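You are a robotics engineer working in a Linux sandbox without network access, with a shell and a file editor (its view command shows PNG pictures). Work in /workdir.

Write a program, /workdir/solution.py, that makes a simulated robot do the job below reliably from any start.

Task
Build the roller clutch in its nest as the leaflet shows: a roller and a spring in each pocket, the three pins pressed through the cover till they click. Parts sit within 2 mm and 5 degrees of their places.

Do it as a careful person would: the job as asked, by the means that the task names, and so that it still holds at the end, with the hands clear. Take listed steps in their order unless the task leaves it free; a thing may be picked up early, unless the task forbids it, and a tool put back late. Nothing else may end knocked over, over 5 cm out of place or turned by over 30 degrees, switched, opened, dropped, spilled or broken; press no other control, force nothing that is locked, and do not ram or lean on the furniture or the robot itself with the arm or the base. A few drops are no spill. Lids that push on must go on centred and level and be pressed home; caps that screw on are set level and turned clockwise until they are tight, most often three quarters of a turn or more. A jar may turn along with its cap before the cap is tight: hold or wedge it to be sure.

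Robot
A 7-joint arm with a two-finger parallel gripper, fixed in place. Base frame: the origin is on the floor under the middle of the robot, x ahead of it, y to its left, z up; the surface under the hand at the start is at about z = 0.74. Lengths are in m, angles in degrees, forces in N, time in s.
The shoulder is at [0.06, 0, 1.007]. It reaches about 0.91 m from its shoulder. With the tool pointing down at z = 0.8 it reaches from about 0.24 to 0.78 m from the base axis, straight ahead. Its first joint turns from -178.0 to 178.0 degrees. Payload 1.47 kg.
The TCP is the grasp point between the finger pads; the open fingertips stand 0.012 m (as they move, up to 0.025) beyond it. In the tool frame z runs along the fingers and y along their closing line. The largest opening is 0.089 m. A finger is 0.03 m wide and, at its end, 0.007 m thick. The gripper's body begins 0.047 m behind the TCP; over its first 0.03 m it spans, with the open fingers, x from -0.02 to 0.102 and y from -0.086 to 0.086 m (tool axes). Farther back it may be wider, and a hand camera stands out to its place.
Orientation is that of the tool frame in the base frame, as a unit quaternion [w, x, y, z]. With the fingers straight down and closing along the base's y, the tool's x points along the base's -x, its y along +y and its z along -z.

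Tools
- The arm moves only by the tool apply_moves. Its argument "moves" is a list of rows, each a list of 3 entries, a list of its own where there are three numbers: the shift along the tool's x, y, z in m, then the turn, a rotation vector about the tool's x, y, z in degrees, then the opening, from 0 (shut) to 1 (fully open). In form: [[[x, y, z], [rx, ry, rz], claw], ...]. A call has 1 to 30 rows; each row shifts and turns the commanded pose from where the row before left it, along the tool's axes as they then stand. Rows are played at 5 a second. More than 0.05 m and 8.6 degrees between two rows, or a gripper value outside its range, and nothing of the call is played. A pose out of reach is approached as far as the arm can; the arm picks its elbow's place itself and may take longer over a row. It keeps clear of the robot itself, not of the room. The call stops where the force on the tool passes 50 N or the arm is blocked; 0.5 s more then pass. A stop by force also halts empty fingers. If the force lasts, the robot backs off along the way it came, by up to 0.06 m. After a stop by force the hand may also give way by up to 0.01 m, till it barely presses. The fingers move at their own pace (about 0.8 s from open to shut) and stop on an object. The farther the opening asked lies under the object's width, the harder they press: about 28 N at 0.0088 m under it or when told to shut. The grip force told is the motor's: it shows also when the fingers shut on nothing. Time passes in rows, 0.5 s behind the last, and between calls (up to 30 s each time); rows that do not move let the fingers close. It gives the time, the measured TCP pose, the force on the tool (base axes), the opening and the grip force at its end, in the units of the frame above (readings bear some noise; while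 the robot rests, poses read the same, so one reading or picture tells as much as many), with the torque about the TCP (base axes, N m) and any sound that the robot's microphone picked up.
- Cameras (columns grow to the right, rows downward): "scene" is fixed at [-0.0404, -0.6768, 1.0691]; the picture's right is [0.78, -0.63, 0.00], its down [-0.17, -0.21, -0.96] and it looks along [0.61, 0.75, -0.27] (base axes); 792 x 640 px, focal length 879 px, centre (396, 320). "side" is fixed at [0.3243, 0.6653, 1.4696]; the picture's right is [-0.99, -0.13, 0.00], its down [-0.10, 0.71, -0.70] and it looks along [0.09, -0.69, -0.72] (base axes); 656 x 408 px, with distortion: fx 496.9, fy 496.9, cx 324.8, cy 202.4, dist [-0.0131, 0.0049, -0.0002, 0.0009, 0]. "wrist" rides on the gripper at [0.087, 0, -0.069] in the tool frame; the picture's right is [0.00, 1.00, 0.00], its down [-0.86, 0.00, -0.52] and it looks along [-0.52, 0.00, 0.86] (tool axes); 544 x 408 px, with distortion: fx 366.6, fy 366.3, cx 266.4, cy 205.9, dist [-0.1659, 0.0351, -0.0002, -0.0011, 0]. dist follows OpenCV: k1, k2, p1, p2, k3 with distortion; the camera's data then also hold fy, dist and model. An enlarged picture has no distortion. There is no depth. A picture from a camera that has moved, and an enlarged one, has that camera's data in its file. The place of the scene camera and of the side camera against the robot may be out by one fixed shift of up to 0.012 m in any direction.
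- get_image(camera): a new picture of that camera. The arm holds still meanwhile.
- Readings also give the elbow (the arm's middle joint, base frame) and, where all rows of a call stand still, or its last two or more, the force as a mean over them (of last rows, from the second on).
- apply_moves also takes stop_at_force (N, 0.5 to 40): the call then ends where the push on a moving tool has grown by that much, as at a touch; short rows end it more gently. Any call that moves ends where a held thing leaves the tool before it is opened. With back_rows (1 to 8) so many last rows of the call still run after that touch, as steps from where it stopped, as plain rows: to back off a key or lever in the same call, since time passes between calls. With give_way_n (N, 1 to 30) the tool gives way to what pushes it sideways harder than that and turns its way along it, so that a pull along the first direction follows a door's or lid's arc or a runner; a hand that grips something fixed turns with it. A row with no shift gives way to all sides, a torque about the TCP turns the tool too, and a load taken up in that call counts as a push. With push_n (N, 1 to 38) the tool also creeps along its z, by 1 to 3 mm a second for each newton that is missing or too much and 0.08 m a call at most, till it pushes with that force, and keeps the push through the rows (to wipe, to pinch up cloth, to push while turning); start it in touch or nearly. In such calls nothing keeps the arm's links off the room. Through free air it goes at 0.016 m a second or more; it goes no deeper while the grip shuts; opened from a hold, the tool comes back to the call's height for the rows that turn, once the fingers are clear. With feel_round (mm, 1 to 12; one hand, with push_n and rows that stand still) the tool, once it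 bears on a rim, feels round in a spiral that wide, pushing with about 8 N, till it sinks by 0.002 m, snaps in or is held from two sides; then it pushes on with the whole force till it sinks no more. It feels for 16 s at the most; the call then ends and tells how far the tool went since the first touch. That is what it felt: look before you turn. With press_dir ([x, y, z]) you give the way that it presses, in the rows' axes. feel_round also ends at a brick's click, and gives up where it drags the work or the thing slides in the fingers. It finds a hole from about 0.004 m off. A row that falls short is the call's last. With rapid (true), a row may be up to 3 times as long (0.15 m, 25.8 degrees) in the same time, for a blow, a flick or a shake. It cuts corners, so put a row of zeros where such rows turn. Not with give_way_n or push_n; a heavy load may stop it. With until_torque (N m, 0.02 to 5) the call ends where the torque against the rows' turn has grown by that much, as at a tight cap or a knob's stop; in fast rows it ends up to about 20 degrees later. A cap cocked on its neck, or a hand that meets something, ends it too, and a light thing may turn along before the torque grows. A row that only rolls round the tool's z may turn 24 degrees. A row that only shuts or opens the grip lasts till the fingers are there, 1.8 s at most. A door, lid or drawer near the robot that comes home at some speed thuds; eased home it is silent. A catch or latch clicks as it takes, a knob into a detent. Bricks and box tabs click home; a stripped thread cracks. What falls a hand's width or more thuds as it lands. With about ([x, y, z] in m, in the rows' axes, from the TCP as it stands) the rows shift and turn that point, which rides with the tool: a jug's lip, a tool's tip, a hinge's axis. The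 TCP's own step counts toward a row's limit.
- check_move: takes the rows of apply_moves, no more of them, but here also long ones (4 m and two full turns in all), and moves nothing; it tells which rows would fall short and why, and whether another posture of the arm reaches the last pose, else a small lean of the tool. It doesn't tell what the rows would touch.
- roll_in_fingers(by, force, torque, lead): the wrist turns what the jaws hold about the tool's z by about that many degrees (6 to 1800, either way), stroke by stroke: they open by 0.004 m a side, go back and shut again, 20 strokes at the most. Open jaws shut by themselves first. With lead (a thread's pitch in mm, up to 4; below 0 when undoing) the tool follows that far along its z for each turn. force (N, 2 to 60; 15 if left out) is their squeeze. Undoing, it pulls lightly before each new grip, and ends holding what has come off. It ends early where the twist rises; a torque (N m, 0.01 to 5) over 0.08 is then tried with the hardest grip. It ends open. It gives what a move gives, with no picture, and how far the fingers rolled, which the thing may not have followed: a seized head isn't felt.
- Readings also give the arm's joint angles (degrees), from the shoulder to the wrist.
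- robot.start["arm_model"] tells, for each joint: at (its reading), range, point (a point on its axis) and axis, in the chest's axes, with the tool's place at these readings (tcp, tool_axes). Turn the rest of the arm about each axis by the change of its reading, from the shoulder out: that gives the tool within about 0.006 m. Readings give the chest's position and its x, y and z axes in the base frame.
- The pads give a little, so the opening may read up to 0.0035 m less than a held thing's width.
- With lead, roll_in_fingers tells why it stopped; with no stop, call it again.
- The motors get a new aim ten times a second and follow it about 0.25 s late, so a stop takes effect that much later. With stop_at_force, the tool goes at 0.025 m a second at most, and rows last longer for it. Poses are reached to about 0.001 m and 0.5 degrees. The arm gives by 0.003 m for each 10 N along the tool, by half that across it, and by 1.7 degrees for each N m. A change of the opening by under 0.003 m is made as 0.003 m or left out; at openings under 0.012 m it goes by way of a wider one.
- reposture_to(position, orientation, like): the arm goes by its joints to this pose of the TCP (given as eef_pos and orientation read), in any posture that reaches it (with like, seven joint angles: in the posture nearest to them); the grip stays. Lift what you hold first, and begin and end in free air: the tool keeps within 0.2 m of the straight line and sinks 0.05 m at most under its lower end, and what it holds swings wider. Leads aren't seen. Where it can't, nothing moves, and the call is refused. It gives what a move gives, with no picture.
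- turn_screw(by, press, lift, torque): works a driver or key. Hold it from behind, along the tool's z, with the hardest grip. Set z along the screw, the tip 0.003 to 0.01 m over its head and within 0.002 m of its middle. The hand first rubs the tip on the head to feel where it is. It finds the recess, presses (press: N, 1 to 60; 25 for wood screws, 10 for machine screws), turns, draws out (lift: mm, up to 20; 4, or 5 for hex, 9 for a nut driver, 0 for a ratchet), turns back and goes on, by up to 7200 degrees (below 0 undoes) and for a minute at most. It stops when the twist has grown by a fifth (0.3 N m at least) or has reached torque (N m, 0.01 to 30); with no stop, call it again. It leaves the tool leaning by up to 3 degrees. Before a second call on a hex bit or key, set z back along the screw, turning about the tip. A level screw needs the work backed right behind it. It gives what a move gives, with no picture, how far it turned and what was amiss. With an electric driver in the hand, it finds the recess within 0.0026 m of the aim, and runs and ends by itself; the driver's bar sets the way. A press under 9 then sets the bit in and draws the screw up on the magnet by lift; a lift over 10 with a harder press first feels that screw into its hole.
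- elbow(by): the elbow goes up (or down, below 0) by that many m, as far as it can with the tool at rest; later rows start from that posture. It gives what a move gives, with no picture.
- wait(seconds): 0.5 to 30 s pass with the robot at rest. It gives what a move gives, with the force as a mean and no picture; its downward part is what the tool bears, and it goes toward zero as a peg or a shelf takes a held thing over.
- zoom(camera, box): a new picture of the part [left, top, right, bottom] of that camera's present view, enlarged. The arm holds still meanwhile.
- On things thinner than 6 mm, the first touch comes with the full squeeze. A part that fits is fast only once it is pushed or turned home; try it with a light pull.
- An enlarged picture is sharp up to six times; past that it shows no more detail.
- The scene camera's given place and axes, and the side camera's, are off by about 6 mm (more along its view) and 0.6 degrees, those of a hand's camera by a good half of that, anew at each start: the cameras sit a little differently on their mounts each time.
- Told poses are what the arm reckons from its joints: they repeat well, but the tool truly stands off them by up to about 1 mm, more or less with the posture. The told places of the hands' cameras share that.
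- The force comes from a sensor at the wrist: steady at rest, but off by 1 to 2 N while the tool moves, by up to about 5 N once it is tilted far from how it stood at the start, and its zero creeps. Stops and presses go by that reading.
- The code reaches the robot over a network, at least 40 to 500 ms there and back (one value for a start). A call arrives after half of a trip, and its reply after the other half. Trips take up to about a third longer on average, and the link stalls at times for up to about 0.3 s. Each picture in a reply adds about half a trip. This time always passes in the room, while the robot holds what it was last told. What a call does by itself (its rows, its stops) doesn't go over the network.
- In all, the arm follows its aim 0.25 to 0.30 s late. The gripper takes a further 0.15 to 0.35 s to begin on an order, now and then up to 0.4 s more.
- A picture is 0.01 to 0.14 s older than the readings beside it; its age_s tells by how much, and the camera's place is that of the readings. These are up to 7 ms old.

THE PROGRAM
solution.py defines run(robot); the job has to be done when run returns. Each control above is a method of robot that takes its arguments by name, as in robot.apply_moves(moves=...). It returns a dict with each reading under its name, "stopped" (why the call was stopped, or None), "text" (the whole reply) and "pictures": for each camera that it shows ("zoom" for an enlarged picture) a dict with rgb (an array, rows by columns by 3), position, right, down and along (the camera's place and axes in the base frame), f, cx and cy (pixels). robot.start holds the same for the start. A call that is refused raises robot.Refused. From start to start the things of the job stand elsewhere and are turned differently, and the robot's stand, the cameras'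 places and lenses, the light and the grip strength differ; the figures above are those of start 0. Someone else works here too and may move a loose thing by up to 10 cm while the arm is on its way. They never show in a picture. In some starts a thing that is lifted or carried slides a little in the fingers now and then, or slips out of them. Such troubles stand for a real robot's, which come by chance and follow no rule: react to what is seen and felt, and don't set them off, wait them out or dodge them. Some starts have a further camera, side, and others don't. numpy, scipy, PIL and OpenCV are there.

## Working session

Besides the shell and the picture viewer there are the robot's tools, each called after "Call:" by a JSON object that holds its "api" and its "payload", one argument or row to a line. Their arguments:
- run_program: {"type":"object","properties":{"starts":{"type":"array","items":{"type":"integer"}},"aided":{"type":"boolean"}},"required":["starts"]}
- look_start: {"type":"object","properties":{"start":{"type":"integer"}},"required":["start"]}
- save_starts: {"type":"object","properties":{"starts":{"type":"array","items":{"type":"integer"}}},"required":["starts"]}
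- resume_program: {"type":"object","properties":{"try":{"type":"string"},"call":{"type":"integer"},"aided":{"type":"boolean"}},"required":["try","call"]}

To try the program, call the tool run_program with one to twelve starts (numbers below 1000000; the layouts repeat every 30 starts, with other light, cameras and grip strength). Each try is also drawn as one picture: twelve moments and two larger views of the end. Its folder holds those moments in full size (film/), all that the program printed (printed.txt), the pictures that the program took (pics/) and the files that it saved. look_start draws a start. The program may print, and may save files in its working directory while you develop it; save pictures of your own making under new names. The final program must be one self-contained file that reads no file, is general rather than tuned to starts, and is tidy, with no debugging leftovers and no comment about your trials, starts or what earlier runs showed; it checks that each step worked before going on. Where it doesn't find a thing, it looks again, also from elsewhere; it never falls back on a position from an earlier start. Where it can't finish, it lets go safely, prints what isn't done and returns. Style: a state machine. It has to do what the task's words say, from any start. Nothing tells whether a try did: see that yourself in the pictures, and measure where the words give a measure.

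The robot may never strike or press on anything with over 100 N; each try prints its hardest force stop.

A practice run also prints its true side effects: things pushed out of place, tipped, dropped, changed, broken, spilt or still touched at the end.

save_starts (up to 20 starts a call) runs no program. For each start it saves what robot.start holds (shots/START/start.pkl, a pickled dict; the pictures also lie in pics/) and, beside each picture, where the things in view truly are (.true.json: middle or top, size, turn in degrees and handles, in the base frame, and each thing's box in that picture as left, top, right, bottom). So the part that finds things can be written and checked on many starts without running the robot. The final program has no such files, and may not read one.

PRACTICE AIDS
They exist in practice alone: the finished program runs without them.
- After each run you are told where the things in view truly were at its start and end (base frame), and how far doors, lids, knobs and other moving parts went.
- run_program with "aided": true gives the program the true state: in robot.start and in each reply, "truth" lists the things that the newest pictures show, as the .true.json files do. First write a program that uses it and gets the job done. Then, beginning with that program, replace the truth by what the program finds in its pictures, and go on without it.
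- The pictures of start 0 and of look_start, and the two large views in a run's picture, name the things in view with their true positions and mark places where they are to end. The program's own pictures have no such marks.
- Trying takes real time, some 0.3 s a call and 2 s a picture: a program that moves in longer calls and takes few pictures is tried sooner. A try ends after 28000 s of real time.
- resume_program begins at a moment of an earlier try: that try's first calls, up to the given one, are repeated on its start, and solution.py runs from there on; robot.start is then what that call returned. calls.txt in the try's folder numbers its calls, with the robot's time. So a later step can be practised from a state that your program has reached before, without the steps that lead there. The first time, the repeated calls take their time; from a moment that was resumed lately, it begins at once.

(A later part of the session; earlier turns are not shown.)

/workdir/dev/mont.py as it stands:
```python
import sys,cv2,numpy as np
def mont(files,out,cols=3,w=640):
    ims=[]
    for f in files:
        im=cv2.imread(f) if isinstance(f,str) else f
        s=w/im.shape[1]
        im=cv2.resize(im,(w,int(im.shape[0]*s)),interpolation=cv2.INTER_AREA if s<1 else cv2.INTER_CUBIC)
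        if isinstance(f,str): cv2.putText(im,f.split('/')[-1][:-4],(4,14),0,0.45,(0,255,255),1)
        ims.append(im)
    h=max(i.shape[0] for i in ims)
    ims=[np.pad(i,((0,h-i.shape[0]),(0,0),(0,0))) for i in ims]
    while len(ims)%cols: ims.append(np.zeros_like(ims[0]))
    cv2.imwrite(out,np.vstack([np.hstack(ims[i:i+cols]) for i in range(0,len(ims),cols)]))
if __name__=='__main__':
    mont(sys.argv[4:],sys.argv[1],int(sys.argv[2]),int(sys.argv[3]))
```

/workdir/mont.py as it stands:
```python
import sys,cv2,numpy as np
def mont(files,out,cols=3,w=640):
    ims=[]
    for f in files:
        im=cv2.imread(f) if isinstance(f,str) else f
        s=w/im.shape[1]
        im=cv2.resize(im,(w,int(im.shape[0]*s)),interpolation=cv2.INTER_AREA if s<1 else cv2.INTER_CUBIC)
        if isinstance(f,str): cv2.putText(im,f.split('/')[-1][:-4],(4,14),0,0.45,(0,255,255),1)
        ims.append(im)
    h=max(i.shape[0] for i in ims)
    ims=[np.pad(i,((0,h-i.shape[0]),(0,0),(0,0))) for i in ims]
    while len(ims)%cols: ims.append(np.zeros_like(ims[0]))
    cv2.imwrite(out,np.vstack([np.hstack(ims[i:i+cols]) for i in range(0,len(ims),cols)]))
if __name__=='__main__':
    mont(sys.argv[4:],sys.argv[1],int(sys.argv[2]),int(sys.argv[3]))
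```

Call:
{"api": "run_program", "payload": {
  "starts": [0,3]
}}

```text
start 0: the program ran to its end; ended at 798 s after 528 calls; force stops 0; side effects: none; picture: runs/012_start0/film.png
truly, at the start (base frame, m): clutch roller middle [0.317, 0.222, 0.749], turned -149.0 degrees; accordion spring middle [0.376, 0.159, 0.749], turned 69.0 degrees; clutch roller middle [0.413, -0.085, 0.749], turned -8.0 degrees; accordion spring middle [0.438, 0.256, 0.749], turned 114.0 degrees; clutch roller middle [0.704, -0.021, 0.749], turned -51.0 degrees; accordion spring middle [0.446, 0.115, 0.749], turned -172.0 degrees; clutch roller middle [0.433, 0.01, 0.749], turned 178.0 degrees; accordion spring middle [0.373, 0.315, 0.749], turned -97.0 degrees; clutch roller middle [0.417, -0.019, 0.749], turned -21.0 degrees; accordion spring middle [0.395, 0.021, 0.749], turned -19.0 degrees; clutch roller middle [0.697, 0.079, 0.749], turned 12.0 degrees; accordion spring middle [0.661, -0.02, 0.745], turned -173.0 degrees; bronze thrust ring middle [0.715, 0.169, 0.744], turned -180.0 degrees; inner race middle [0.394, 0.075, 0.757], turned 84.0 degrees; clutch cover middle [0.355, -0.223, 0.748], turned -12.0 degrees; locking pin middle [0.502, -0.225, 0.752], turned 108.0 degrees
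truly, at the end (base frame, m): clutch roller middle [0.541, 0.034, 0.773], turned 143.0 degrees; accordion spring middle [0.579, -0.011, 0.773], turned 92.0 degrees; clutch roller middle [0.594, 0.034, 0.773], turned 29.0 degrees; accordion spring middle [0.588, 0.045, 0.773], turned 30.0 degrees; clutch roller middle [0.568, 0.05, 0.773], turned -142.0 degrees; accordion spring middle [0.6, 0.014, 0.773], turned 150.0 degrees; clutch roller middle [0.594, 0.005, 0.773], turned 150.0 degrees; accordion spring middle [0.547, -0.005, 0.773], turned -150.0 degrees; clutch roller middle [0.542, 0.004, 0.773], turned -9.0 degrees; accordion spring middle [0.557, 0.05, 0.773], turned -95.0 degrees; clutch roller middle [0.568, -0.011, 0.773], turned -176.0 degrees; accordion spring middle [0.536, 0.025, 0.773], turned 149.0 degrees; bronze thrust ring middle [0.568, 0.019, 0.76], turned 124.0 degrees; inner race middle [0.568, 0.019, 0.781], turned 76.0 degrees; clutch cover middle [0.568, 0.019, 0.793], turned 30.0 degrees; locking pin middle [0.584, 0.059, 0.787], turned -154.0 degrees
pick: the fingers closed to 0.0 mm, not on the roller
The clutch is built.

start 3: the program ran to its end; ended at 865 s after 601 calls; force stops 0; side effects: none; picture: runs/012_start3/film.png
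truly, at the start (base frame, m): clutch roller middle [0.505, 0.038, 0.749], turned -41.0 degrees; accordion spring middle [0.538, 0.22, 0.749], turned -30.0 degrees; clutch roller middle [0.691, 0.209, 0.749], turned -141.0 degrees; accordion spring middle [0.675, 0.097, 0.749], turned 131.0 degrees; clutch roller middle [0.704, 0.333, 0.749], turned -166.0 degrees; accordion spring middle [0.318, 0.307, 0.749], turned -92.0 degrees; clutch roller middle [0.369, 0.227, 0.749], turned -79.0 degrees; accordion spring middle [0.739, 0.29, 0.749], turned 150.0 degrees; clutch roller middle [0.723, 0.237, 0.749], turned -133.0 degrees; accordion spring middle [0.414, 0.248, 0.749], turned 163.0 degrees; clutch roller middle [0.468, 0.005, 0.749], turned -156.0 degrees; accordion spring middle [0.667, 0.158, 0.749], turned 160.0 degrees; bronze thrust ring middle [0.423, -0.132, 0.744], turned -49.0 degrees; inner race middle [0.408, 0.117, 0.757], turned 76.0 degrees; clutch cover middle [0.643, -0.046, 0.748], turned 0.0 degrees; locking pin middle [0.505, 0.002, 0.752], turned 0.0 degrees
truly, at the end (base frame, m): clutch roller middle [0.594, 0.138, 0.773], turned -41.0 degrees; accordion spring middle [0.6, 0.114, 0.773], turned -27.0 degrees; clutch roller middle [0.542, 0.104, 0.773], turned -122.0 degrees; accordion spring middle [0.585, 0.15, 0.788], turned -145.0 degrees; clutch roller middle [0.594, 0.104, 0.773], turned 130.0 degrees; accordion spring middle [0.547, 0.095, 0.773], turned -150.0 degrees; clutch roller middle [0.542, 0.135, 0.773], turned -152.0 degrees; accordion spring middle [0.557, 0.151, 0.773], turned -87.0 degrees; clutch roller middle [0.569, 0.15, 0.773], turned -165.0 degrees; accordion spring middle [0.579, 0.09, 0.773], turned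 -90.0 degrees; clutch roller middle [0.569, 0.089, 0.773], turned -11.0 degrees; accordion spring middle [0.537, 0.126, 0.773], turned 150.0 degrees; bronze thrust ring middle [0.568, 0.12, 0.76], turned -20.0 degrees; inner race middle [0.568, 0.119, 0.781], turned 69.0 degrees; clutch cover middle [0.643, -0.046, 0.748], turned 0.0 degrees; locking pin middle [0.505, 0.002, 0.752], turned 0.0 degrees
carry: the move ended early (stopped in row 3: the held thing left the tool; the commanded pose is now the measured one)
insert: the spring does not go into its place
insert: the spring does not go into its place
insert: the spring does not go into its place
insert: the spring does not go into its place
insert: the spring does not go into its place
insert: the spring does not go into its place
Not done: spring, cover, pin, pin, pin
```

```bash
cd /workdir && grep -v '^   #' runs/012_start0/log.txt | grep -v '^\(approach\|pick\|carry\|insert\|press\|check\) ' | cut -c1-170 | awk 'NR<8 || /held|reached|proud|NOTE|!!|set_down|grasp (shift|erect)|inspect (spring|pin|cover)/' | sed 's/  */ /g' | cut -c1-140
```

```text
find_housing #0 
calibrate #4 
 calib 8 [ 1.13 -1.57 -0.06] [ 0.01 -0.17 -0.07] [568.42 19. 0.23] 89.95288127325598 0.1413392502208238
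 origin [ 0. 0. 740.29]
survey #24 
 parts ring [715.37 168.99 4.23] y-0.0 t0 s0.65 | race [394.05 74.49 17.76] y0.0 t0 s0.57 | cover [ 355.5 -223.69 8.5 ] y26.0 t0 s0.63 | spr
 inspect ring [715.48 168.94 4.52] y0.0 t0 s0.50 foot 0.52 moved [ 0.11 -0.05 0.29]
 held exp[-1.25 -0.01 27.8 ] dfoot[ 0.43 -0.08 0.52] dmid[ 0.47 -0.07 0.52] rot[ 0.19 -0.47 0.06] s0.51
 reached 41.7
 proud -0.2 clicks 0
 held exp[-0.26 0.03 47.01] dfoot[ 0.5 -0.15 -0.33] dmid[ 0.5 -0.1 -0.33] rot[0.17 0.01 0.01] s0.63
 reached 24.2
 proud 0.1 clicks 0
 held exp[ 7.46 -0.04 35.91] dfoot[ 0.64 -0.15 -0.05] dmid[ 0.65 -0.12 -0.05] rot[ 0.17 -0.08 0. ] s0.68
 reached 34.3
 proud -0.2 clicks 0
 held exp[ 7.76 -0.02 36.6 ] dfoot[ 0.8 -0.15 -0.73] dmid[ 0.85 -0.1 -0.73] rot[ 0.35 -0.31 0.04] s0.67
 reached 33.4
 proud -0.2 clicks 0
 held exp[ 8.01 -0.01 36.56] dfoot[ 0.54 -0.1 -0.3 ] dmid[ 0.58 -0.08 -0.3 ] rot[ 0.13 -0.26 -0.01] s0.74
 reached 33.5
 proud -0.5 clicks 0
!! pick Mishap('the fingers closed to 0.0 mm, not on the roller')
 held exp[ 7.59 0.05 39.81] dfoot[ 0.04 -0.05 -0.16] dmid[ 0.04 -0.03 -0.16] rot[ 0.16 0.05 -0. ] s0.72
 reached 30.7
 proud -0.2 clicks 0
 held exp[-7.2 0. 36.71] dfoot[ 1.17 -0.21 -0.56] dmid[ 1.17 -0.18 -0.56] rot[ 0.14 -0.02 -0. ] s0.65
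 reached 33.3
 proud -0.2 clicks 0
 held exp[-7.65 -0. 36.32] dfoot[ 0.93 0. -0.56] dmid[ 0.97 -0.05 -0.56] rot[-0.36 -0.2 -0.01] s0.68
 reached 33.3
 proud -0.4 clicks 0
 inspect spring [395.45 19.9 10.15] y162.3 t0 s0.68 foot 0.65 moved [ 0.56 -0.7 -0.09]
 held exp[ 6.76 -0.01 35.94] dfoot[ 0.6 -0.15 -0.95] dmid[ 0.67 -0.09 -0.95] rot[ 0.35 -0.46 -0.23] s0.78
 reached 34.0
 proud -0.2 clicks 0
 inspect spring [661.73 -20.67 4.9 ] y115.2 t92 s0.70 foot -0.94 moved [-0.3 -0.76 -1.3 ]
 grasp shift [674.64 -19.11 29.28] tw9 pitch0 c5.11 o20
set_down #305 spring9
 held exp[-22.79 0.02 23.27] dfoot[ 0.28 0.34 -0.57] dmid[ 0.28 0.26 -0.83] rot[ 0.28 1.6 -0.45] s0.68
 inspect spring [ 583.58 -132.99 5.47] y-173.6 t91 s0.78 foot 0.1 moved [-0.22 -0.66 -0.39]
 grasp shift [ 583.58 -132.99 27.46] tw-89 pitch0 c3.88 o29
set_down #318 spring9
 held exp[ 0.1 9.5 21.72] dfoot[-0.88 0.07 0.3 ] dmid[-0.92 0.07 0.29] rot[ 0.05 1.4 -0.24] s0.79
 inspect spring [ 584.14 -132.9 5.74] y130.7 t89 s0.79 foot 0.34 moved [-0.09 -0.84 0.47]
 grasp erect [ 562.76 -127.17 26.34] tw-1 pitch63.0 c2.00 o19
set_down #331 spring9
 held exp[-4.41 0.06 37.6 ] dfoot[ 0.33 -0.17 -0.16] dmid[ 0.4 -0.14 -0.2 ] rot[-0.22 -0.45 -0.91] s0.73
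 inspect spring [ 584.95 -132.92 10.67] y166.4 t0 s0.77 foot 1.17 moved [ 1. -0.92 0.66]
 held exp[ 7.37 -0.05 36.63] dfoot[ 0.6 0.12 -0.71] dmid[ 0.7 0.02 -0.71] rot[-0.63 -0.61 -0.03] s0.75
 reached 32.7
 proud -0.1 clicks 0
 inspect spring [373.01 314.7 10.36] y82.5 t0 s0.73 foot 0.86 moved [-0.19 0.2 0.73]
 held exp[ 7.34 0.02 37.74] dfoot[ 1.27 0.18 -0.61] dmid[ 1.34 0.12 -0.61] rot[-0.36 -0.45 -2.1 ] s0.74
 reached 32.2
 proud -0.1 clicks 0
 inspect spring [376.96 158.71 10.24] y68.6 t0 s0.74 foot 0.74 moved [0.03 0.04 0.43]
 held exp[ 7.38 0.04 36.79] dfoot[ 1.06 -0.02 -0.49] dmid[ 1.19 -0.01 -0.49] rot[ 0.04 -0.76 -0.11] s0.77
 reached 32.7
 proud -0.2 clicks 0
 inspect spring [446.47 114.62 10.05] y8.4 t0 s0.72 foot 0.55 moved [ 0.25 -0.05 -0.1 ]
 held exp[-7.48 0.02 36.61] dfoot[ 1.02 -0.2 -1.04] dmid[ 1.19 -0.14 -1.04] rot[ 0.36 -1.05 -0.14] s0.71
 reached 33.2
 proud -0.1 clicks 0
 inspect spring [437.9 256.41 10.6 ] y114.1 t0 s0.77 foot 1.1 moved [-0.58 0.9 1.47]
 held exp[-7.4 -0.01 36.42] dfoot[ 0.71 -0.01 -0.52] dmid[ 0.86 -0.05 -0.52] rot[-0.21 -0.95 -0.42] s0.62
 reached 33.2
 proud -0.1 clicks 0
 inspect cover [ 355.05 -223.48 7.93] y25.7 t0 s0.69 foot -0.57 moved [-0.3 -0.26 -0.19]
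 held exp[ 0.09 -0.02 29.91] dfoot[-0.23 -0.14 -0.45] dmid[-0.12 -0.15 -0.45] rot[-0.09 -0.75 0.39] s0.50
 reached 44.4
 proud -0.1 clicks 0
 inspect pin [ 502.82 -225.89 13.24] y0.0 t0 s0.81 foot 0.74 moved [-0.08 -1.07 -0.99]
 held exp[-5.41 0.02 42.82] dfoot[-0.35 -0.35 -0.34] dmid[-0.16 -0.21 -0.34] rot[ 0.64 -0.89 0.2 ] s0.70
 reached 39.7
 NOTE 482 {'heard': 'snap'}
 proud -0.4 clicks 0
 inspect pin [698.01 33.49 13.64] y0.0 t0 s0.81 foot 1.14 moved [ 0.36 -0.9 -0.18]
 held exp[ 4.93 -0. 44.63] dfoot[-0.44 -0.75 0.34] dmid[-0.34 -0.41 0.35] rot[ 1.55 -0.45 0.44] s0.73
 reached 39.0
 NOTE 503 {'heard': 'snap'}
 proud -0.4 clicks 0
 inspect pin [ 657.77 -115.92 13.3 ] y0.0 t0 s0.82 foot 0.8 moved [ 0.46 -0.56 -0.03]
 held exp[-5.01 0.02 43.03] dfoot[-0.3 -0.39 -0.2 ] dmid[-0.16 -0.25 -0.2 ] rot[ 0.65 -0.63 0.11] s0.68
 reached 39.5
 NOTE 524 {'heard': 'snap'}
 proud -0.3 clicks 0
```

View /workdir/runs/012_start0/film.png

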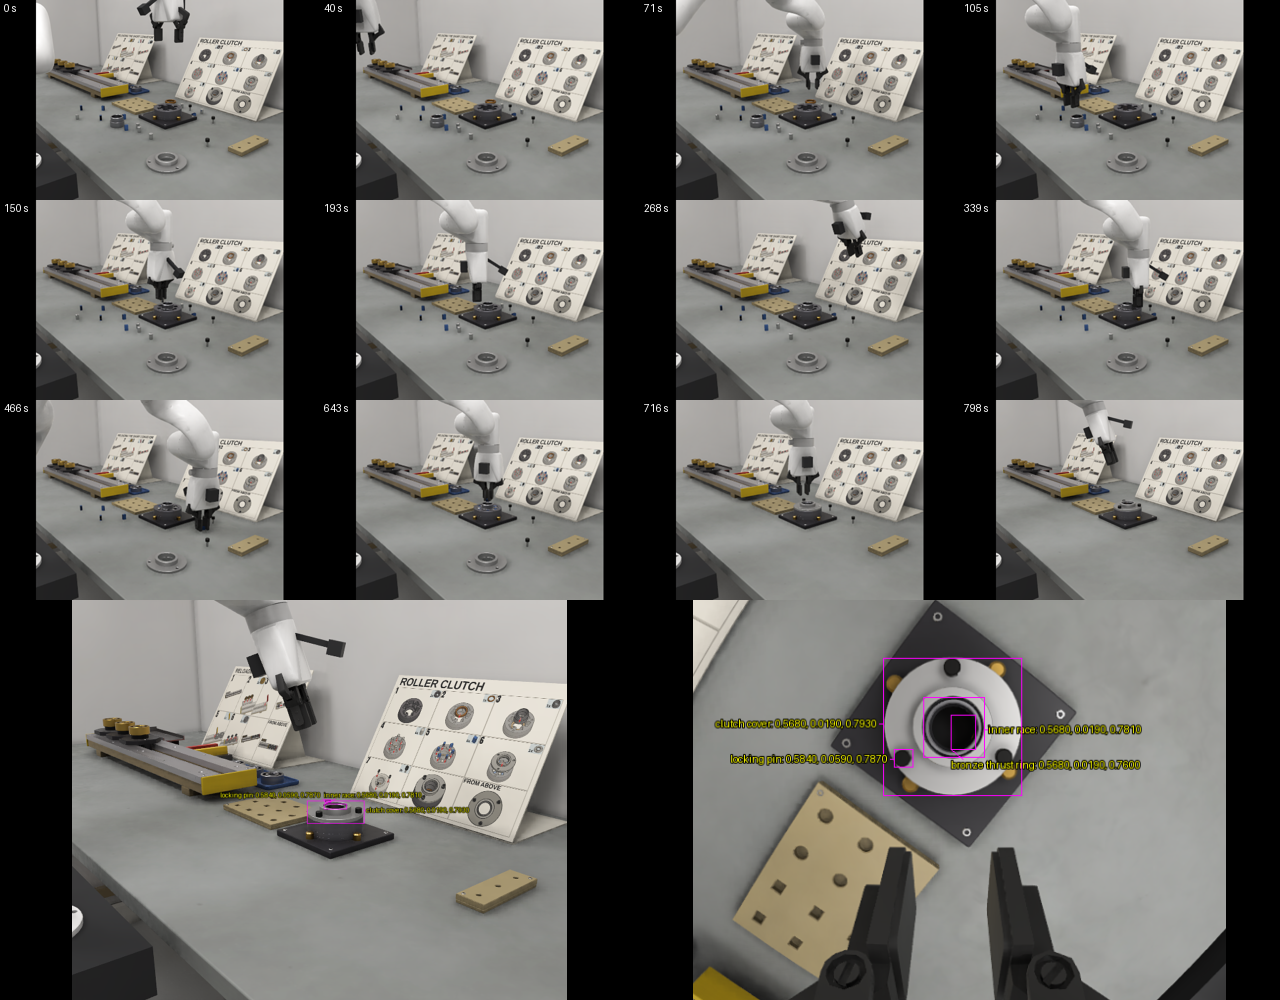

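```bash
cd /workdir && cat > dev/lg.sh <<'E'
#!/bin/sh
# lg.sh run pattern before after : compact log excerpt
grep -n -B${3:-6} -A${4:-6} -- "$2" /workdir/runs/$1/log.txt | sed 's/^[0-9]*[-:]//; s/apply_moves //; s/  */ /g; s/stop_at_force/saf/; s/{.rapid.: False}//; s/{.rapid.: True}/R/; s/; the commanded.*//' | cut -c1-${5:-170}
E
chmod +x dev/lg.sh; dev/lg.sh 012_start0 '!! pick' 12 0; grep -A3 '^approach' runs/012_start0/log.txt | grep -c x; grep 'inspect roller' runs/012_start0/log.txt | cut -c1-90; echo; dev/lg.sh 012_start3 '!! carry' 10 3;  grep -v '^   #' runs/012_start3/log.txt | grep -A32 '!! carry' | sed 's/  */ /g' | cut -c1-200
```

```text
check #167 roller4
 #168 t231.1 n5 R p[516.4 -10.1 85.01] e[ 0.01 0.35 -0.12] w26.0 F[-0.4, 0.4, 0.1] J[49, 7, -51, 142, 45, 22, -70] 
 housing d[ 0.08 0.06 -0.07] yaw0.12 s0.57
approach #169 roller5
 #170 t233.6 n8 R p[630.6 66.8 79.21] e[ 0.19 -0.01 -0.25] w26.0 F[-0.4, 0.3, -0.1] J[45, 39, -46, 100, 34, 55, -25] 
 #172 t235.9 n7 R p[674.3 74.2 61.11] e[-0.03 -0.35 0.76] w26.0 F[-0.4, 0.4, -0.1] J[38, 48, -41, 87, 35, 58, -23] 
 inspect roller [697.59 78.61 10.03] y-0.0 t0 s0.36 foot 0.53 moved [ 0.03 -0.08 -0.4 ]
 grasp fit [690.21 77.31 36.52] tw3 pitch0.0 c0.01 o22
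pick #173 roller5
 #174 t238.3 n7 R p[690.5 77.1 49.41] e[ 0.32 -0.24 0.86] w22.0 F[-0.3, 0.4, -0.1] J[36, 52, -41, 82, 37, 59, -23] 
 #175 t240.6 n8 {'saf': 4} p[690.7 77. 36.81] e[ 0.77 -0.59 0.26] w22.0 F[-0.4, 0.5, -0.1] J[35, 53, -40, 82, 38, 58, -23] 
 #176 t242.4 n3 {} p[690.7 77. 36.91] e[ 0.77 -0.59 0.36] w0.0 F[-0.4, 0.5, -0.1] J[35, 53, -40, 82, 38, 58, -23] 
!! pick Mishap('the fingers closed to 0.0 mm, not on the roller')
0
  inspect roller [705.16 -21.8   11.11] y0.0 t0 s0.76 foot 1.61 moved [ 0.37 -0.31  1.04]
  inspect roller [317.48 221.55   9.97] y-0.0 t0 s0.67 foot 0.47 moved [0.11 0.21 0.5 ]
  inspect roller [417.8  -19.07   9.92] y-0.0 t0 s0.79 foot 0.42 moved [0.12 0.82 0.91]
  inspect roller [697.59  78.61  10.03] y-0.0 t0 s0.36 foot 0.53 moved [ 0.03 -0.08 -0.4 ]
  inspect roller [752.95   2.49  10.92] y0.0 t0 s0.83 foot 1.42 moved [ 0.3  -1.19  0.49]
  inspect roller [433.8    9.31  10.81] y0.0 t0 s0.79 foot 1.31 moved [ 0.65 -0.68  0.42]
  inspect roller [413.99 -85.44  10.58] y-0.0 t0 s0.72 foot 1.08 moved [ 0.6  -0.54  0.64]

 #63 t69.2 n12 R p[ 384.3 -118.6 95.29] e[-0.42 -0.45 2.04] w26.4 F[-0.2, -0.1, 0.1] J[0, -11, -20, 152, -6, 38, 4] 
 #65 t70.5 n3 R p[ 405.3 -126.4 87.59] e[ 0.19 -0.84 2.23] w26.4 F[-0.2, 0.4, 0.1] J[0, -5, -20, 148, -3, 36, 2] 
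 inspect ring [ 424.25 -132.67 4.44] y0.0 t0 s0.47 foot 0.44 moved [ 0.5 -0.32 0.47]
 grasp fit [ 424.25 -132.67 26.02] tw0 pitch0.0 c0.00 o58
pick #66 ring0
 #67 t72.3 n5 R p[ 424.3 -133.4 36.49] e[ 0.03 -0.77 2.63] w58.4 F[0.0, 0.2, 0.2] J[0, 6, -20, 146, 4, 27, -3] 
 #68 t74.0 n5 {'saf': 4} p[ 424.2 -132.7 28.39] e[-0.03 -0.83 2.33] w58.4 F[-0.1, 0.4, 0.3] J[0, 8, -19, 146, 6, 25, -4] 
 #69 t75.8 n3 {} p[ 424.5 -132.5 29.09] e[ 0.27 -0.63 3.03] w47.2 F[-1.0, 0.6, 2.6] J[0, 8, -19, 146, 6, 25, -4] 
carry #69 ring0
 #70 t76.7 n14  p[ 423.4 -132.7 88.69] e[-124.74 -247.61 -76. ] w36.5 F[-0.5, 0.2, -0.2] J[1, -2, -21, 145, -2, 36, 1] stopped in row 3: the held thing left the tool
!! carry Mishap('the move ended early (stopped in row 3: the held thing left the tool
recover #70 ring0
 #71 t78.7 n3 {} p[ 423. -133.2 88.99] e[-0.4 -0.5 0.3] w44.8 F[0.0, 0.4, 0.1] J[1, -2, -21, 145, -2, 36, 1] 
 #72 t80.5 n6 {} p[ 423.1 -132.7 240.09] e[-0.28 0.04 0.1 ] w44.8 F[-0.4, 0.3, -0.2] J[0, -17, -18, 131, -6, 64, 5] 
!! carry Mishap('the move ended early (stopped in row 3: the held thing left the tool; the commanded pose is now the measured one)')
recover #70 ring0
survey #72 ring0
 parts ring [ 421.66 -135.98 4.94] y-0.0 t0 s0.64 | race [409.03 117.97 17.81] y-0.0 t0 s0.67 | cover [644.39 -45.22 9.09] y38.5 t0 s0.62 | spring [739.23 290.51 11.17] y152.1 t0 s0.79 | spring [667.5
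approach #109 ring0
 inspect ring [ 422. -137.34 5.05] y-0.0 t0 s0.50 foot 1.05 moved [ 0.34 -1.35 0.11]
 grasp fit [ 422. -137.34 26.02] tw1 pitch0.0 c0.00 o58
pick #113 ring0
carry #116 ring0
 housing d[-0.2 -0.07 -0.6 ] yaw-0.07 s0.83
 held exp[-0.04 -0.01 25.69] dfoot[-1.21 0.18 1.26] dmid[-1.14 0.17 1.26] rot[-0.24 -1.05 -0.11] s0.48
insert #120 ring0
 reached 41.5
press #124 ring0
 proud 0.0 clicks 0
check #129 ring0
 housing d[0.25 0.11 0.4 ] yaw0.08 s0.78
approach #131 race1
 inspect race [409.78 117.68 17.79] y-0.0 t0 s0.80 foot 0.79 moved [ 0.76 -0.29 -0.02]
 grasp fit [409.78 117.68 46.77] tw1 pitch0.0 c0.00 o52
pick #135 race1
carry #138 race1
 housing d[-0.28 -0.26 -0.32] yaw-0.09 s0.85
 held exp[-0.34 -0.07 46.09] dfoot[ 0.41 -0.02 0.07] dmid[0.48 0.05 0.07] rot[ 0.24 -0.24 0.02] s0.77
insert #142 race1
 reached 24.2
press #146 race1
 proud 0.1 clicks 0
check #151 race1
 housing d[0.47 0.25 0.33] yaw0.08 s0.79
approach #153 roller2
 inspect roller [723.9 237.91 9.47] y0.0 t0 s0.61 foot -0.03 moved [ 0.59 -0.66 -0.89]
 grasp fit [719.08 243.65 36.52] tw110 pitch0.0 c0.37 o22
```

```bash
cd /workdir && grep '^check\|^press' runs/012_start0/log.txt | tr '\n' ' '; echo; ls runs/012_start0/*housing.jpg | xargs -n1 basename | tr '\n' ' '; echo; ls runs/012_start3/*.jpg | xargs -n1 basename | tr '\n' ' ' | tail -c 1500
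```

```text
press #77 ring0 check #82 ring0 press #99 race1 check #104 race1 press #120 roller2 check #125 roller2 press #141 roller3 check #146 roller3 press #162 roller4 check #167 roller4 press #228 roller5 check #233 roller5 press #249 roller6 check #254 roller6 press #270 roller7 check #275 roller7 press #291 spring8 check #296 spring8 press #351 spring9 check #356 spring9 press #372 spring10 check #377 spring10 press #393 spring11 check #398 spring11 press #414 spring12 check #419 spring12 press #435 spring13 check #440 spring13 press #457 cover14 check #462 cover14 press #478 pin15 check #483 pin15 press #499 pin16 check #504 pin16 press #520 pin17 check #525 pin17 
o0071_housing.jpg o0084_housing.jpg o0093_housing.jpg o0106_housing.jpg o0115_housing.jpg o0127_housing.jpg o0136_housing.jpg o0148_housing.jpg o0157_housing.jpg o0169_housing.jpg o0223_housing.jpg o0235_housing.jpg o0244_housing.jpg o0256_housing.jpg o0265_housing.jpg o0277_housing.jpg o0286_housing.jpg o0298_housing.jpg o0346_housing.jpg o0358_housing.jpg o0367_housing.jpg o0379_housing.jpg o0388_housing.jpg o0400_housing.jpg o0409_housing.jpg o0421_housing.jpg o0430_housing.jpg o0442_housing.jpg o0451_housing.jpg o0464_housing.jpg o0473_housing.jpg o0485_housing.jpg o0494_housing.jpg o0506_housing.jpg o0515_housing.jpg o0527_housing.jpg 
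_held.jpg o0153_housing.jpg o0157_part0.jpg o0157_part1.jpg o0162_housing.jpg o0163_held.jpg o0174_housing.jpg o0178_part0.jpg o0178_part1.jpg o0183_housing.jpg o0184_held.jpg o0195_housing.jpg o0199_part0.jpg o0199_part1.jpg o0204_housing.jpg o0205_held.jpg o0216_housing.jpg o0220_part0.jpg o0220_part1.jpg o0225_housing.jpg o0226_held.jpg o0237_housing.jpg o0241_part0.jpg o0241_part1.jpg o0246_held.jpg o0254_part0.jpg o0254_part1.jpg o0259_housing.jpg o0260_held.jpg o0271_housing.jpg o0275_part0.jpg o0275_part1.jpg o0280_housing.jpg o0281_held.jpg o0292_housing.jpg o0296_part0.jpg o0296_part1.jpg o0301_held.jpg o0309_part0.jpg o0309_part1.jpg o0314_housing.jpg o0315_held.jpg o0330_housing.jpg o0334_part0.jpg o0334_part1.jpg o0339_housing.jpg o0340_held.jpg o0351_housing.jpg o0355_part0.jpg o0355_part1.jpg o0360_housing.jpg o0361_held.jpg o0372_housing.jpg o0376_part0.jpg o0376_part1.jpg o0381_housing.jpg o0382_held.jpg o0399_housing.jpg o0403_part0.jpg o0403_part1.jpg o0408_housing.jpg o0409_held.jpg o0420_housing.jpg o0424_part0.jpg o0424_part1.jpg o0429_housing.jpg o0430_held.jpg o0447_held.jpg o0455_part0.jpg o0455_part1.jpg o0460_housing.jpg o0461_held.jpg o0478_held.jpg o0486_part0.jpg o0486_part1.jpg o0491_housing.jpg o0492_held.jpg o0509_held.jpg o0517_part0.jpg o0517_part1.jpg o0522_housing.jpg o0523_held.jpg o0540_held.jpg o0548_part0.jpg o0548_part1.jpg o0553_housing.jpg o0554_held.jpg o0571_held.jpg o0579_part0.jpg o0579_part1.jpg o0584_housing.jpg o0585_held.jpg 
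```

```bash
cd /workdir && grep -v '^   #' runs/012_start3/log.txt | sed -n '/^approach #153/,$p' | grep -v '^\(approach\|pick\|carry\|insert\|press\|check\) \|housing d\|parts' | sed 's/  */ /g' | cut -c1-125 | head -64; dev/lg.sh 012_start3 '^insert #315' 0 9;  dev/lg.sh 012_start3 '^insert #382' 0 10; dev/lg.sh 012_start3 '^insert #430' 0 6
```

```text
 inspect roller [723.9 237.91 9.47] y0.0 t0 s0.61 foot -0.03 moved [ 0.59 -0.66 -0.89]
 grasp fit [719.08 243.65 36.52] tw110 pitch0.0 c0.37 o22
 held exp[-7.34 -0.01 36. ] dfoot[ 1.68 0.13 -1.53] dmid[ 1.71 0.12 -1.53] rot[-0.06 -0.19 -0. ] s0.67
 reached 36.3
 proud -0.2 clicks 0
 inspect roller [370.74 227.54 10.56] y-0.0 t0 s0.87 foot 1.06 moved [ 1.18 -0.54 0.39]
 grasp fit [364.99 222.72 36.52] tw4 pitch0.0 c0.01 o22
 held exp[ 7.46 -0.03 36.61] dfoot[ 0.53 0.06 -0.17] dmid[ 0.51 0.08 -0.17] rot[0.13 0.16 0. ] s0.73
 reached 33.3
 proud -0.1 clicks 0
 inspect roller [692.49 209.16 10.19] y0.0 t0 s0.61 foot 0.69 moved [ 0.36 -1.46 0.43]
 grasp fit [685.1 207.86 36.52] tw-8 pitch0.0 c0.08 o22
 held exp[ 7.59 0.02 36.35] dfoot[ 0.75 0.04 -0.62] dmid[ 0.76 0.09 -0.62] rot[ 0.3 -0.04 -0.04] s0.73
 reached 33.7
 proud -0.2 clicks 0
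 inspect roller [469.46 3.93 10.4 ] y-0.0 t0 s0.70 foot 0.9 moved [ 0.27 -1.63 0.39]
 grasp fit [464.64 9.68 36.52] tw-51 pitch0.0 c0.17 o22
 held exp[ 7.4 -0.02 36.7 ] dfoot[ 0.28 0.09 -0.22] dmid[ 0.29 0.12 -0.22] rot[ 0.17 -0.07 0.01] s0.72
 reached 33.4
 proud 0.0 clicks 0
 inspect roller [705.57 333.06 11.41] y-0.0 t0 s0.85 foot 1.91 moved [ 1.22 -0.11 1.65]
 grasp shift [702.78 331.46 33.74] tw3 pitch10 c3.41 o22
set_down #244 roller6
 held exp[-2.83 0. 33.92] dfoot[0.14 0.21 0.78] dmid[0.08 0.16 0.77] rot[-0.2 0.32 -0.89] s0.65
 inspect roller [424.14 331.83 10.09] y-0.0 t0 s0.83 foot 0.59 moved [ 0.58 -0.57 0.78]
 grasp fit [429.88 336.65 36.52] tw-2 pitch0.0 c0.01 o22
 held exp[-7.36 0.01 36.7 ] dfoot[ 0.98 -0.22 -0.95] dmid[ 0.97 -0.09 -0.95] rot[ 0.76 0.07 -0.05] s0.63
 reached 33.9
 proud -0.2 clicks 0
 inspect roller [506.21 37.72 8.98] y0.0 t0 s0.75 foot -0.52 moved [-0. -0.69 -0.06]
 grasp fit [512.71 41.47 39.02] tw25 pitch0.0 c0.58 o22
 held exp[-7.48 0. 39.19] dfoot[ 0.76 0.2 -1.66] dmid[ 0.72 0.14 -1.66] rot[-0.36 0.24 0.04] s0.62
 reached 33.3
 proud 0.1 clicks 0
 inspect spring [740.02 290.15 9.98] y149.5 t0 s0.67 foot 0.48 moved [ 0.8 -0.36 -1.19]
 grasp shift [733.39 278.9 31.95] tw37 pitch10 c3.64 o20
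set_down #299 spring8
 held exp[ 7.26 0.04 33.06] dfoot[ 0.82 -0.05 -0.55] dmid[ 0.77 0.12 -0.56] rot[0.76 0.29 1.79] s0.71
 inspect spring [440.53 314.8 10.46] y130.3 t0 s0.78 foot 0.96 moved [ 0.79 -1.2 1.04]
 grasp fit [445.37 309.08 36.4 ] tw-88 pitch0.0 c0.30 o19
 held exp[-7.5 -0. 35.76] dfoot[-0.38 -0.02 -0.19] dmid[-0.26 0.08 -0.19] rot[ 0.57 -0.7 -1.56] s0.74
 reached 34.1
 proud -0.1 clicks 0
 inspect spring [668.32 157.9 11.1 ] y159.6 t0 s0.78 foot 1.6 moved [ 0.75 -1.14 0.94]
 grasp fit [661.29 160.51 38.9 ] tw-35 pitch0.0 c0.62 o19
 held exp[ 7.34 -0.07 39.1 ] dfoot[ 0.79 -0.12 -0.63] dmid[ 0.93 -0.06 -0.63] rot[ 0.4 -0.81 -0.64] s0.84
 reached 31.3
 proud -0.1 clicks 0
 inspect spring [318.83 307.99 10.4 ] y88.2 t0 s0.80 foot 0.9 moved [-0.12 0.41 -0.96]
 grasp fit [318.6 300.5 36.4] tw39 pitch0.0 c0.14 o19
 held exp[ 7.9 0. 36.39] dfoot[ 1.24 0.08 -0.74] dmid[ 1.29 0.13 -0.74] rot[ 0.32 -0.32 -2.27] s0.74
 reached 33.2
 proud -0.1 clicks 0
 inspect spring [415.3 248.07 10.16] y162.9 t0 s0.76 foot 0.66 moved [ 0.52 -0.46 -1.62]
 grasp fit [408.13 250.27 36.4 ] tw-53 pitch0.0 c0.18 o19
 held exp[ 7.71 -0.02 35.98] dfoot[ 0.57 -0.01 -1.07] dmid[ 0.67 0.04 -1.07] rot[ 0.31 -0.57 0.08] s0.82
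 reached 34.0
 proud 0.0 clicks 0
 inspect spring [539.58 219.71 10.14] y150.8 t0 s0.72 foot 0.64 moved [ 0.87 -0.79 -0.71]
 grasp fit [546.13 216.05 38.9 ] tw-53 pitch0.0 c0.68 o19
 held exp[-7.55 -0.02 39.09] dfoot[ 0.14 0.1 -0.5 ] dmid[ 0.21 0.12 -0.5 ] rot[ 0.09 -0.4 -1.11] s0.73
 reached 31.0
 proud 0.0 clicks 0
 inspect spring [676.27 96.69 10.46] y130.6 t0 s0.78 foot 0.96 moved [ 0.23 -1.27 0.47]
insert #315 spring8
 #316 t435.4 n3  p[557.7 157.7 82.59] e[-0.39 0.04 -0.18] w8.8 F[-0.1, 0.1, 0.4] J[17, 20, 0, 115, 0, 43, -71] 
 #317 t437.2 n10 {'saf': 7} p[558.1 157.7 79.69] e[-0.4 0.08 9.62] w8.8 F[0.0, 0.1, 0.6] J[17, 21, 0, 115, 0, 43, -71] stopped in row 7: the force on the tool changed by 
 #318 t438.5 n3  p[558.7 158.1 82.49] e[-0.49 0.51 -0.3 ] w8.8 F[-0.4, -0.1, 0.2] J[16, 20, 0, 115, 0, 43, -73] 
 #319 t440.3 n10 {'saf': 7} p[560. 157.4 79.79] e[0.32 0.24 9.7 ] w8.8 F[-0.1, 0.0, 0.6] J[16, 21, 0, 115, 0, 43, -73] stopped in row 6: the force on the tool changed by 
 #320 t441.5 n3  p[555.8 157.5 81.99] e[-1.2 -0.17 -0.81] w8.8 F[0.1, 0.0, 0.3] J[16, 20, 0, 115, 0, 43, -72] 
 #321 t444.1 n10 {'saf': 7} p[557.2 158.8 69.89] e[-0.81 0.96 -0.21] w8.8 F[0.6, 2.4, 0.5] J[16, 22, 0, 115, 0, 42, -73] 
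 #322 t445.7 n3 {} p[557.2 158.1 69.79] e[-0.81 0.26 -0.31] w16.0 F[0.1, -0.1, 0.4] J[16, 21, 0, 116, 0, 41, -73] 
 #323 t446.7 n2  p[557.2 158.3 91.39] e[-0.8 0.48 -0.31] w15.7 F[0.3, 0.0, 0.0] J[16, 19, 0, 115, 0, 44, -73] 
 reached 34.1
insert #382 spring11
 #383 t537.3 n3  p[579.7 80.7 83.29] e[-0.29 -0.64 0.29] w8.8 F[0.1, 0.1, 0.4] J[26, 22, -18, 114, 10, 45, -87] 
 #384 t539.1 n10 {'saf': 7} p[580.9 81.2 80.09] e[ 0.62 -0.71 10.09] w8.8 F[0.1, 0.4, 1.1] J[26, 23, -18, 113, 10, 44, -88] stopped in row 6: the force on the tool change
 #385 t540.3 n3  p[580.4 81.1 82.29] e[-0.71 -0.2 -0.7 ] w8.8 F[0.2, 0.0, 0.2] J[26, 22, -18, 114, 9, 45, -88] 
 #386 t542.1 n10 {'saf': 7} p[581.6 81.4 80.19] e[-0.22 -0.08 10.1 ] w8.8 F[0.0, 0.1, 1.0] J[26, 23, -18, 113, 10, 44, -88] stopped in row 6: the force on the tool change
 #387 t543.3 n3  p[578.4 81. 82.79] e[-0.5 -0.29 -0.2 ] w8.8 F[0.1, 0.1, 0.2] J[26, 22, -18, 114, 9, 44, -87] 
 #388 t545.1 n10 {'saf': 7} p[579.1 81.3 80.09] e[-0.31 -0.27 10.1 ] w8.8 F[0.2, 0.1, 0.6] J[26, 22, -18, 114, 9, 44, -87] stopped in row 6: the force on the tool changed
 #389 t546.3 n3  p[580.2 82.2 82.59] e[-0.29 -0.01 -0.4 ] w8.8 F[-0.1, -0.2, 0.0] J[26, 22, -18, 114, 9, 44, -87] 
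 #390 t548.9 n10 {'saf': 7} p[580.2 82.8 69.99] e[-0.6 0.52 -0. ] w8.8 F[-0.5, 2.5, 1.2] J[25, 23, -17, 114, 10, 42, -88] 
 #391 t550.5 n3 {} p[580.1 82.1 69.89] e[-0.7 -0.18 -0.1 ] w15.7 F[0.0, 0.0, 0.3] J[25, 23, -17, 114, 10, 42, -88] 
 #392 t551.5 n2  p[579.9 82. 91.39] e[-0.88 -0.23 -0. ] w15.7 F[-0.2, 0.2, 0.2] J[26, 21, -18, 114, 9, 45, -87] 
insert #430 spring13
 #431 t609.5 n3  p[595. 148.3 82.89] e[-0.64 0.21 -0.48] w8.8 F[0.1, 0.2, 0.4] J[27, 26, -13, 106, 8, 47, -20] 
 #432 t611.7 n10 {'saf': 7} p[596.7 149.2 78.89] e[0.34 1.38 8.82] w8.8 F[-0.1, 0.3, 0.6] J[27, 27, -13, 106, 8, 47, -20] stopped in row 8: the force on the tool changed 
 #433 t612.9 n3  p[595.4 147.6 83.19] e[-1.36 -0.48 -0.2 ] w8.8 F[-0.2, 0.3, 0.4] J[27, 26, -13, 106, 8, 47, -20] 
 #434 t615.0 n10 {'saf': 7} p[597.2 148.3 78.99] e[-0.55 -0.23 9. ] w8.8 F[-0.2, 0.6, 1.0] J[27, 27, -13, 106, 8, 47, -20] stopped in row 8: the force on the tool changed
 #435 t616.2 n3  p[594.2 147.1 83.09] e[-0.37 -0.95 -0.3 ] w8.8 F[0.2, 0.4, 0.4] J[27, 26, -13, 106, 8, 47, -20] 
 #436 t618.1 n10 {'saf': 7} p[594. 147.4 79.79] e[-0.95 -1.57 9.8 ] w8.8 F[-0.2, 0.3, 0.8] J[27, 27, -13, 106, 8, 47, -20] stopped in row 7: the force on the tool changed
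```

```bash
cd /workdir/dev && rm -f ../pics/a.png && R=../runs/012_start0 && S=../runs/012_start3 && python3 mont.py ../pics/a.png 3 540 $R/o0298_housing.jpg $R/o0442_housing.jpg $R/o0173_part0.jpg $S/o0372_housing.jpg $S/o0399_housing.jpg $S/o0420_housing.jpg $S/o0246_held.jpg $S/o0301_held.jpg $S/o0430_held.jpg
```

```text
(no output)
```

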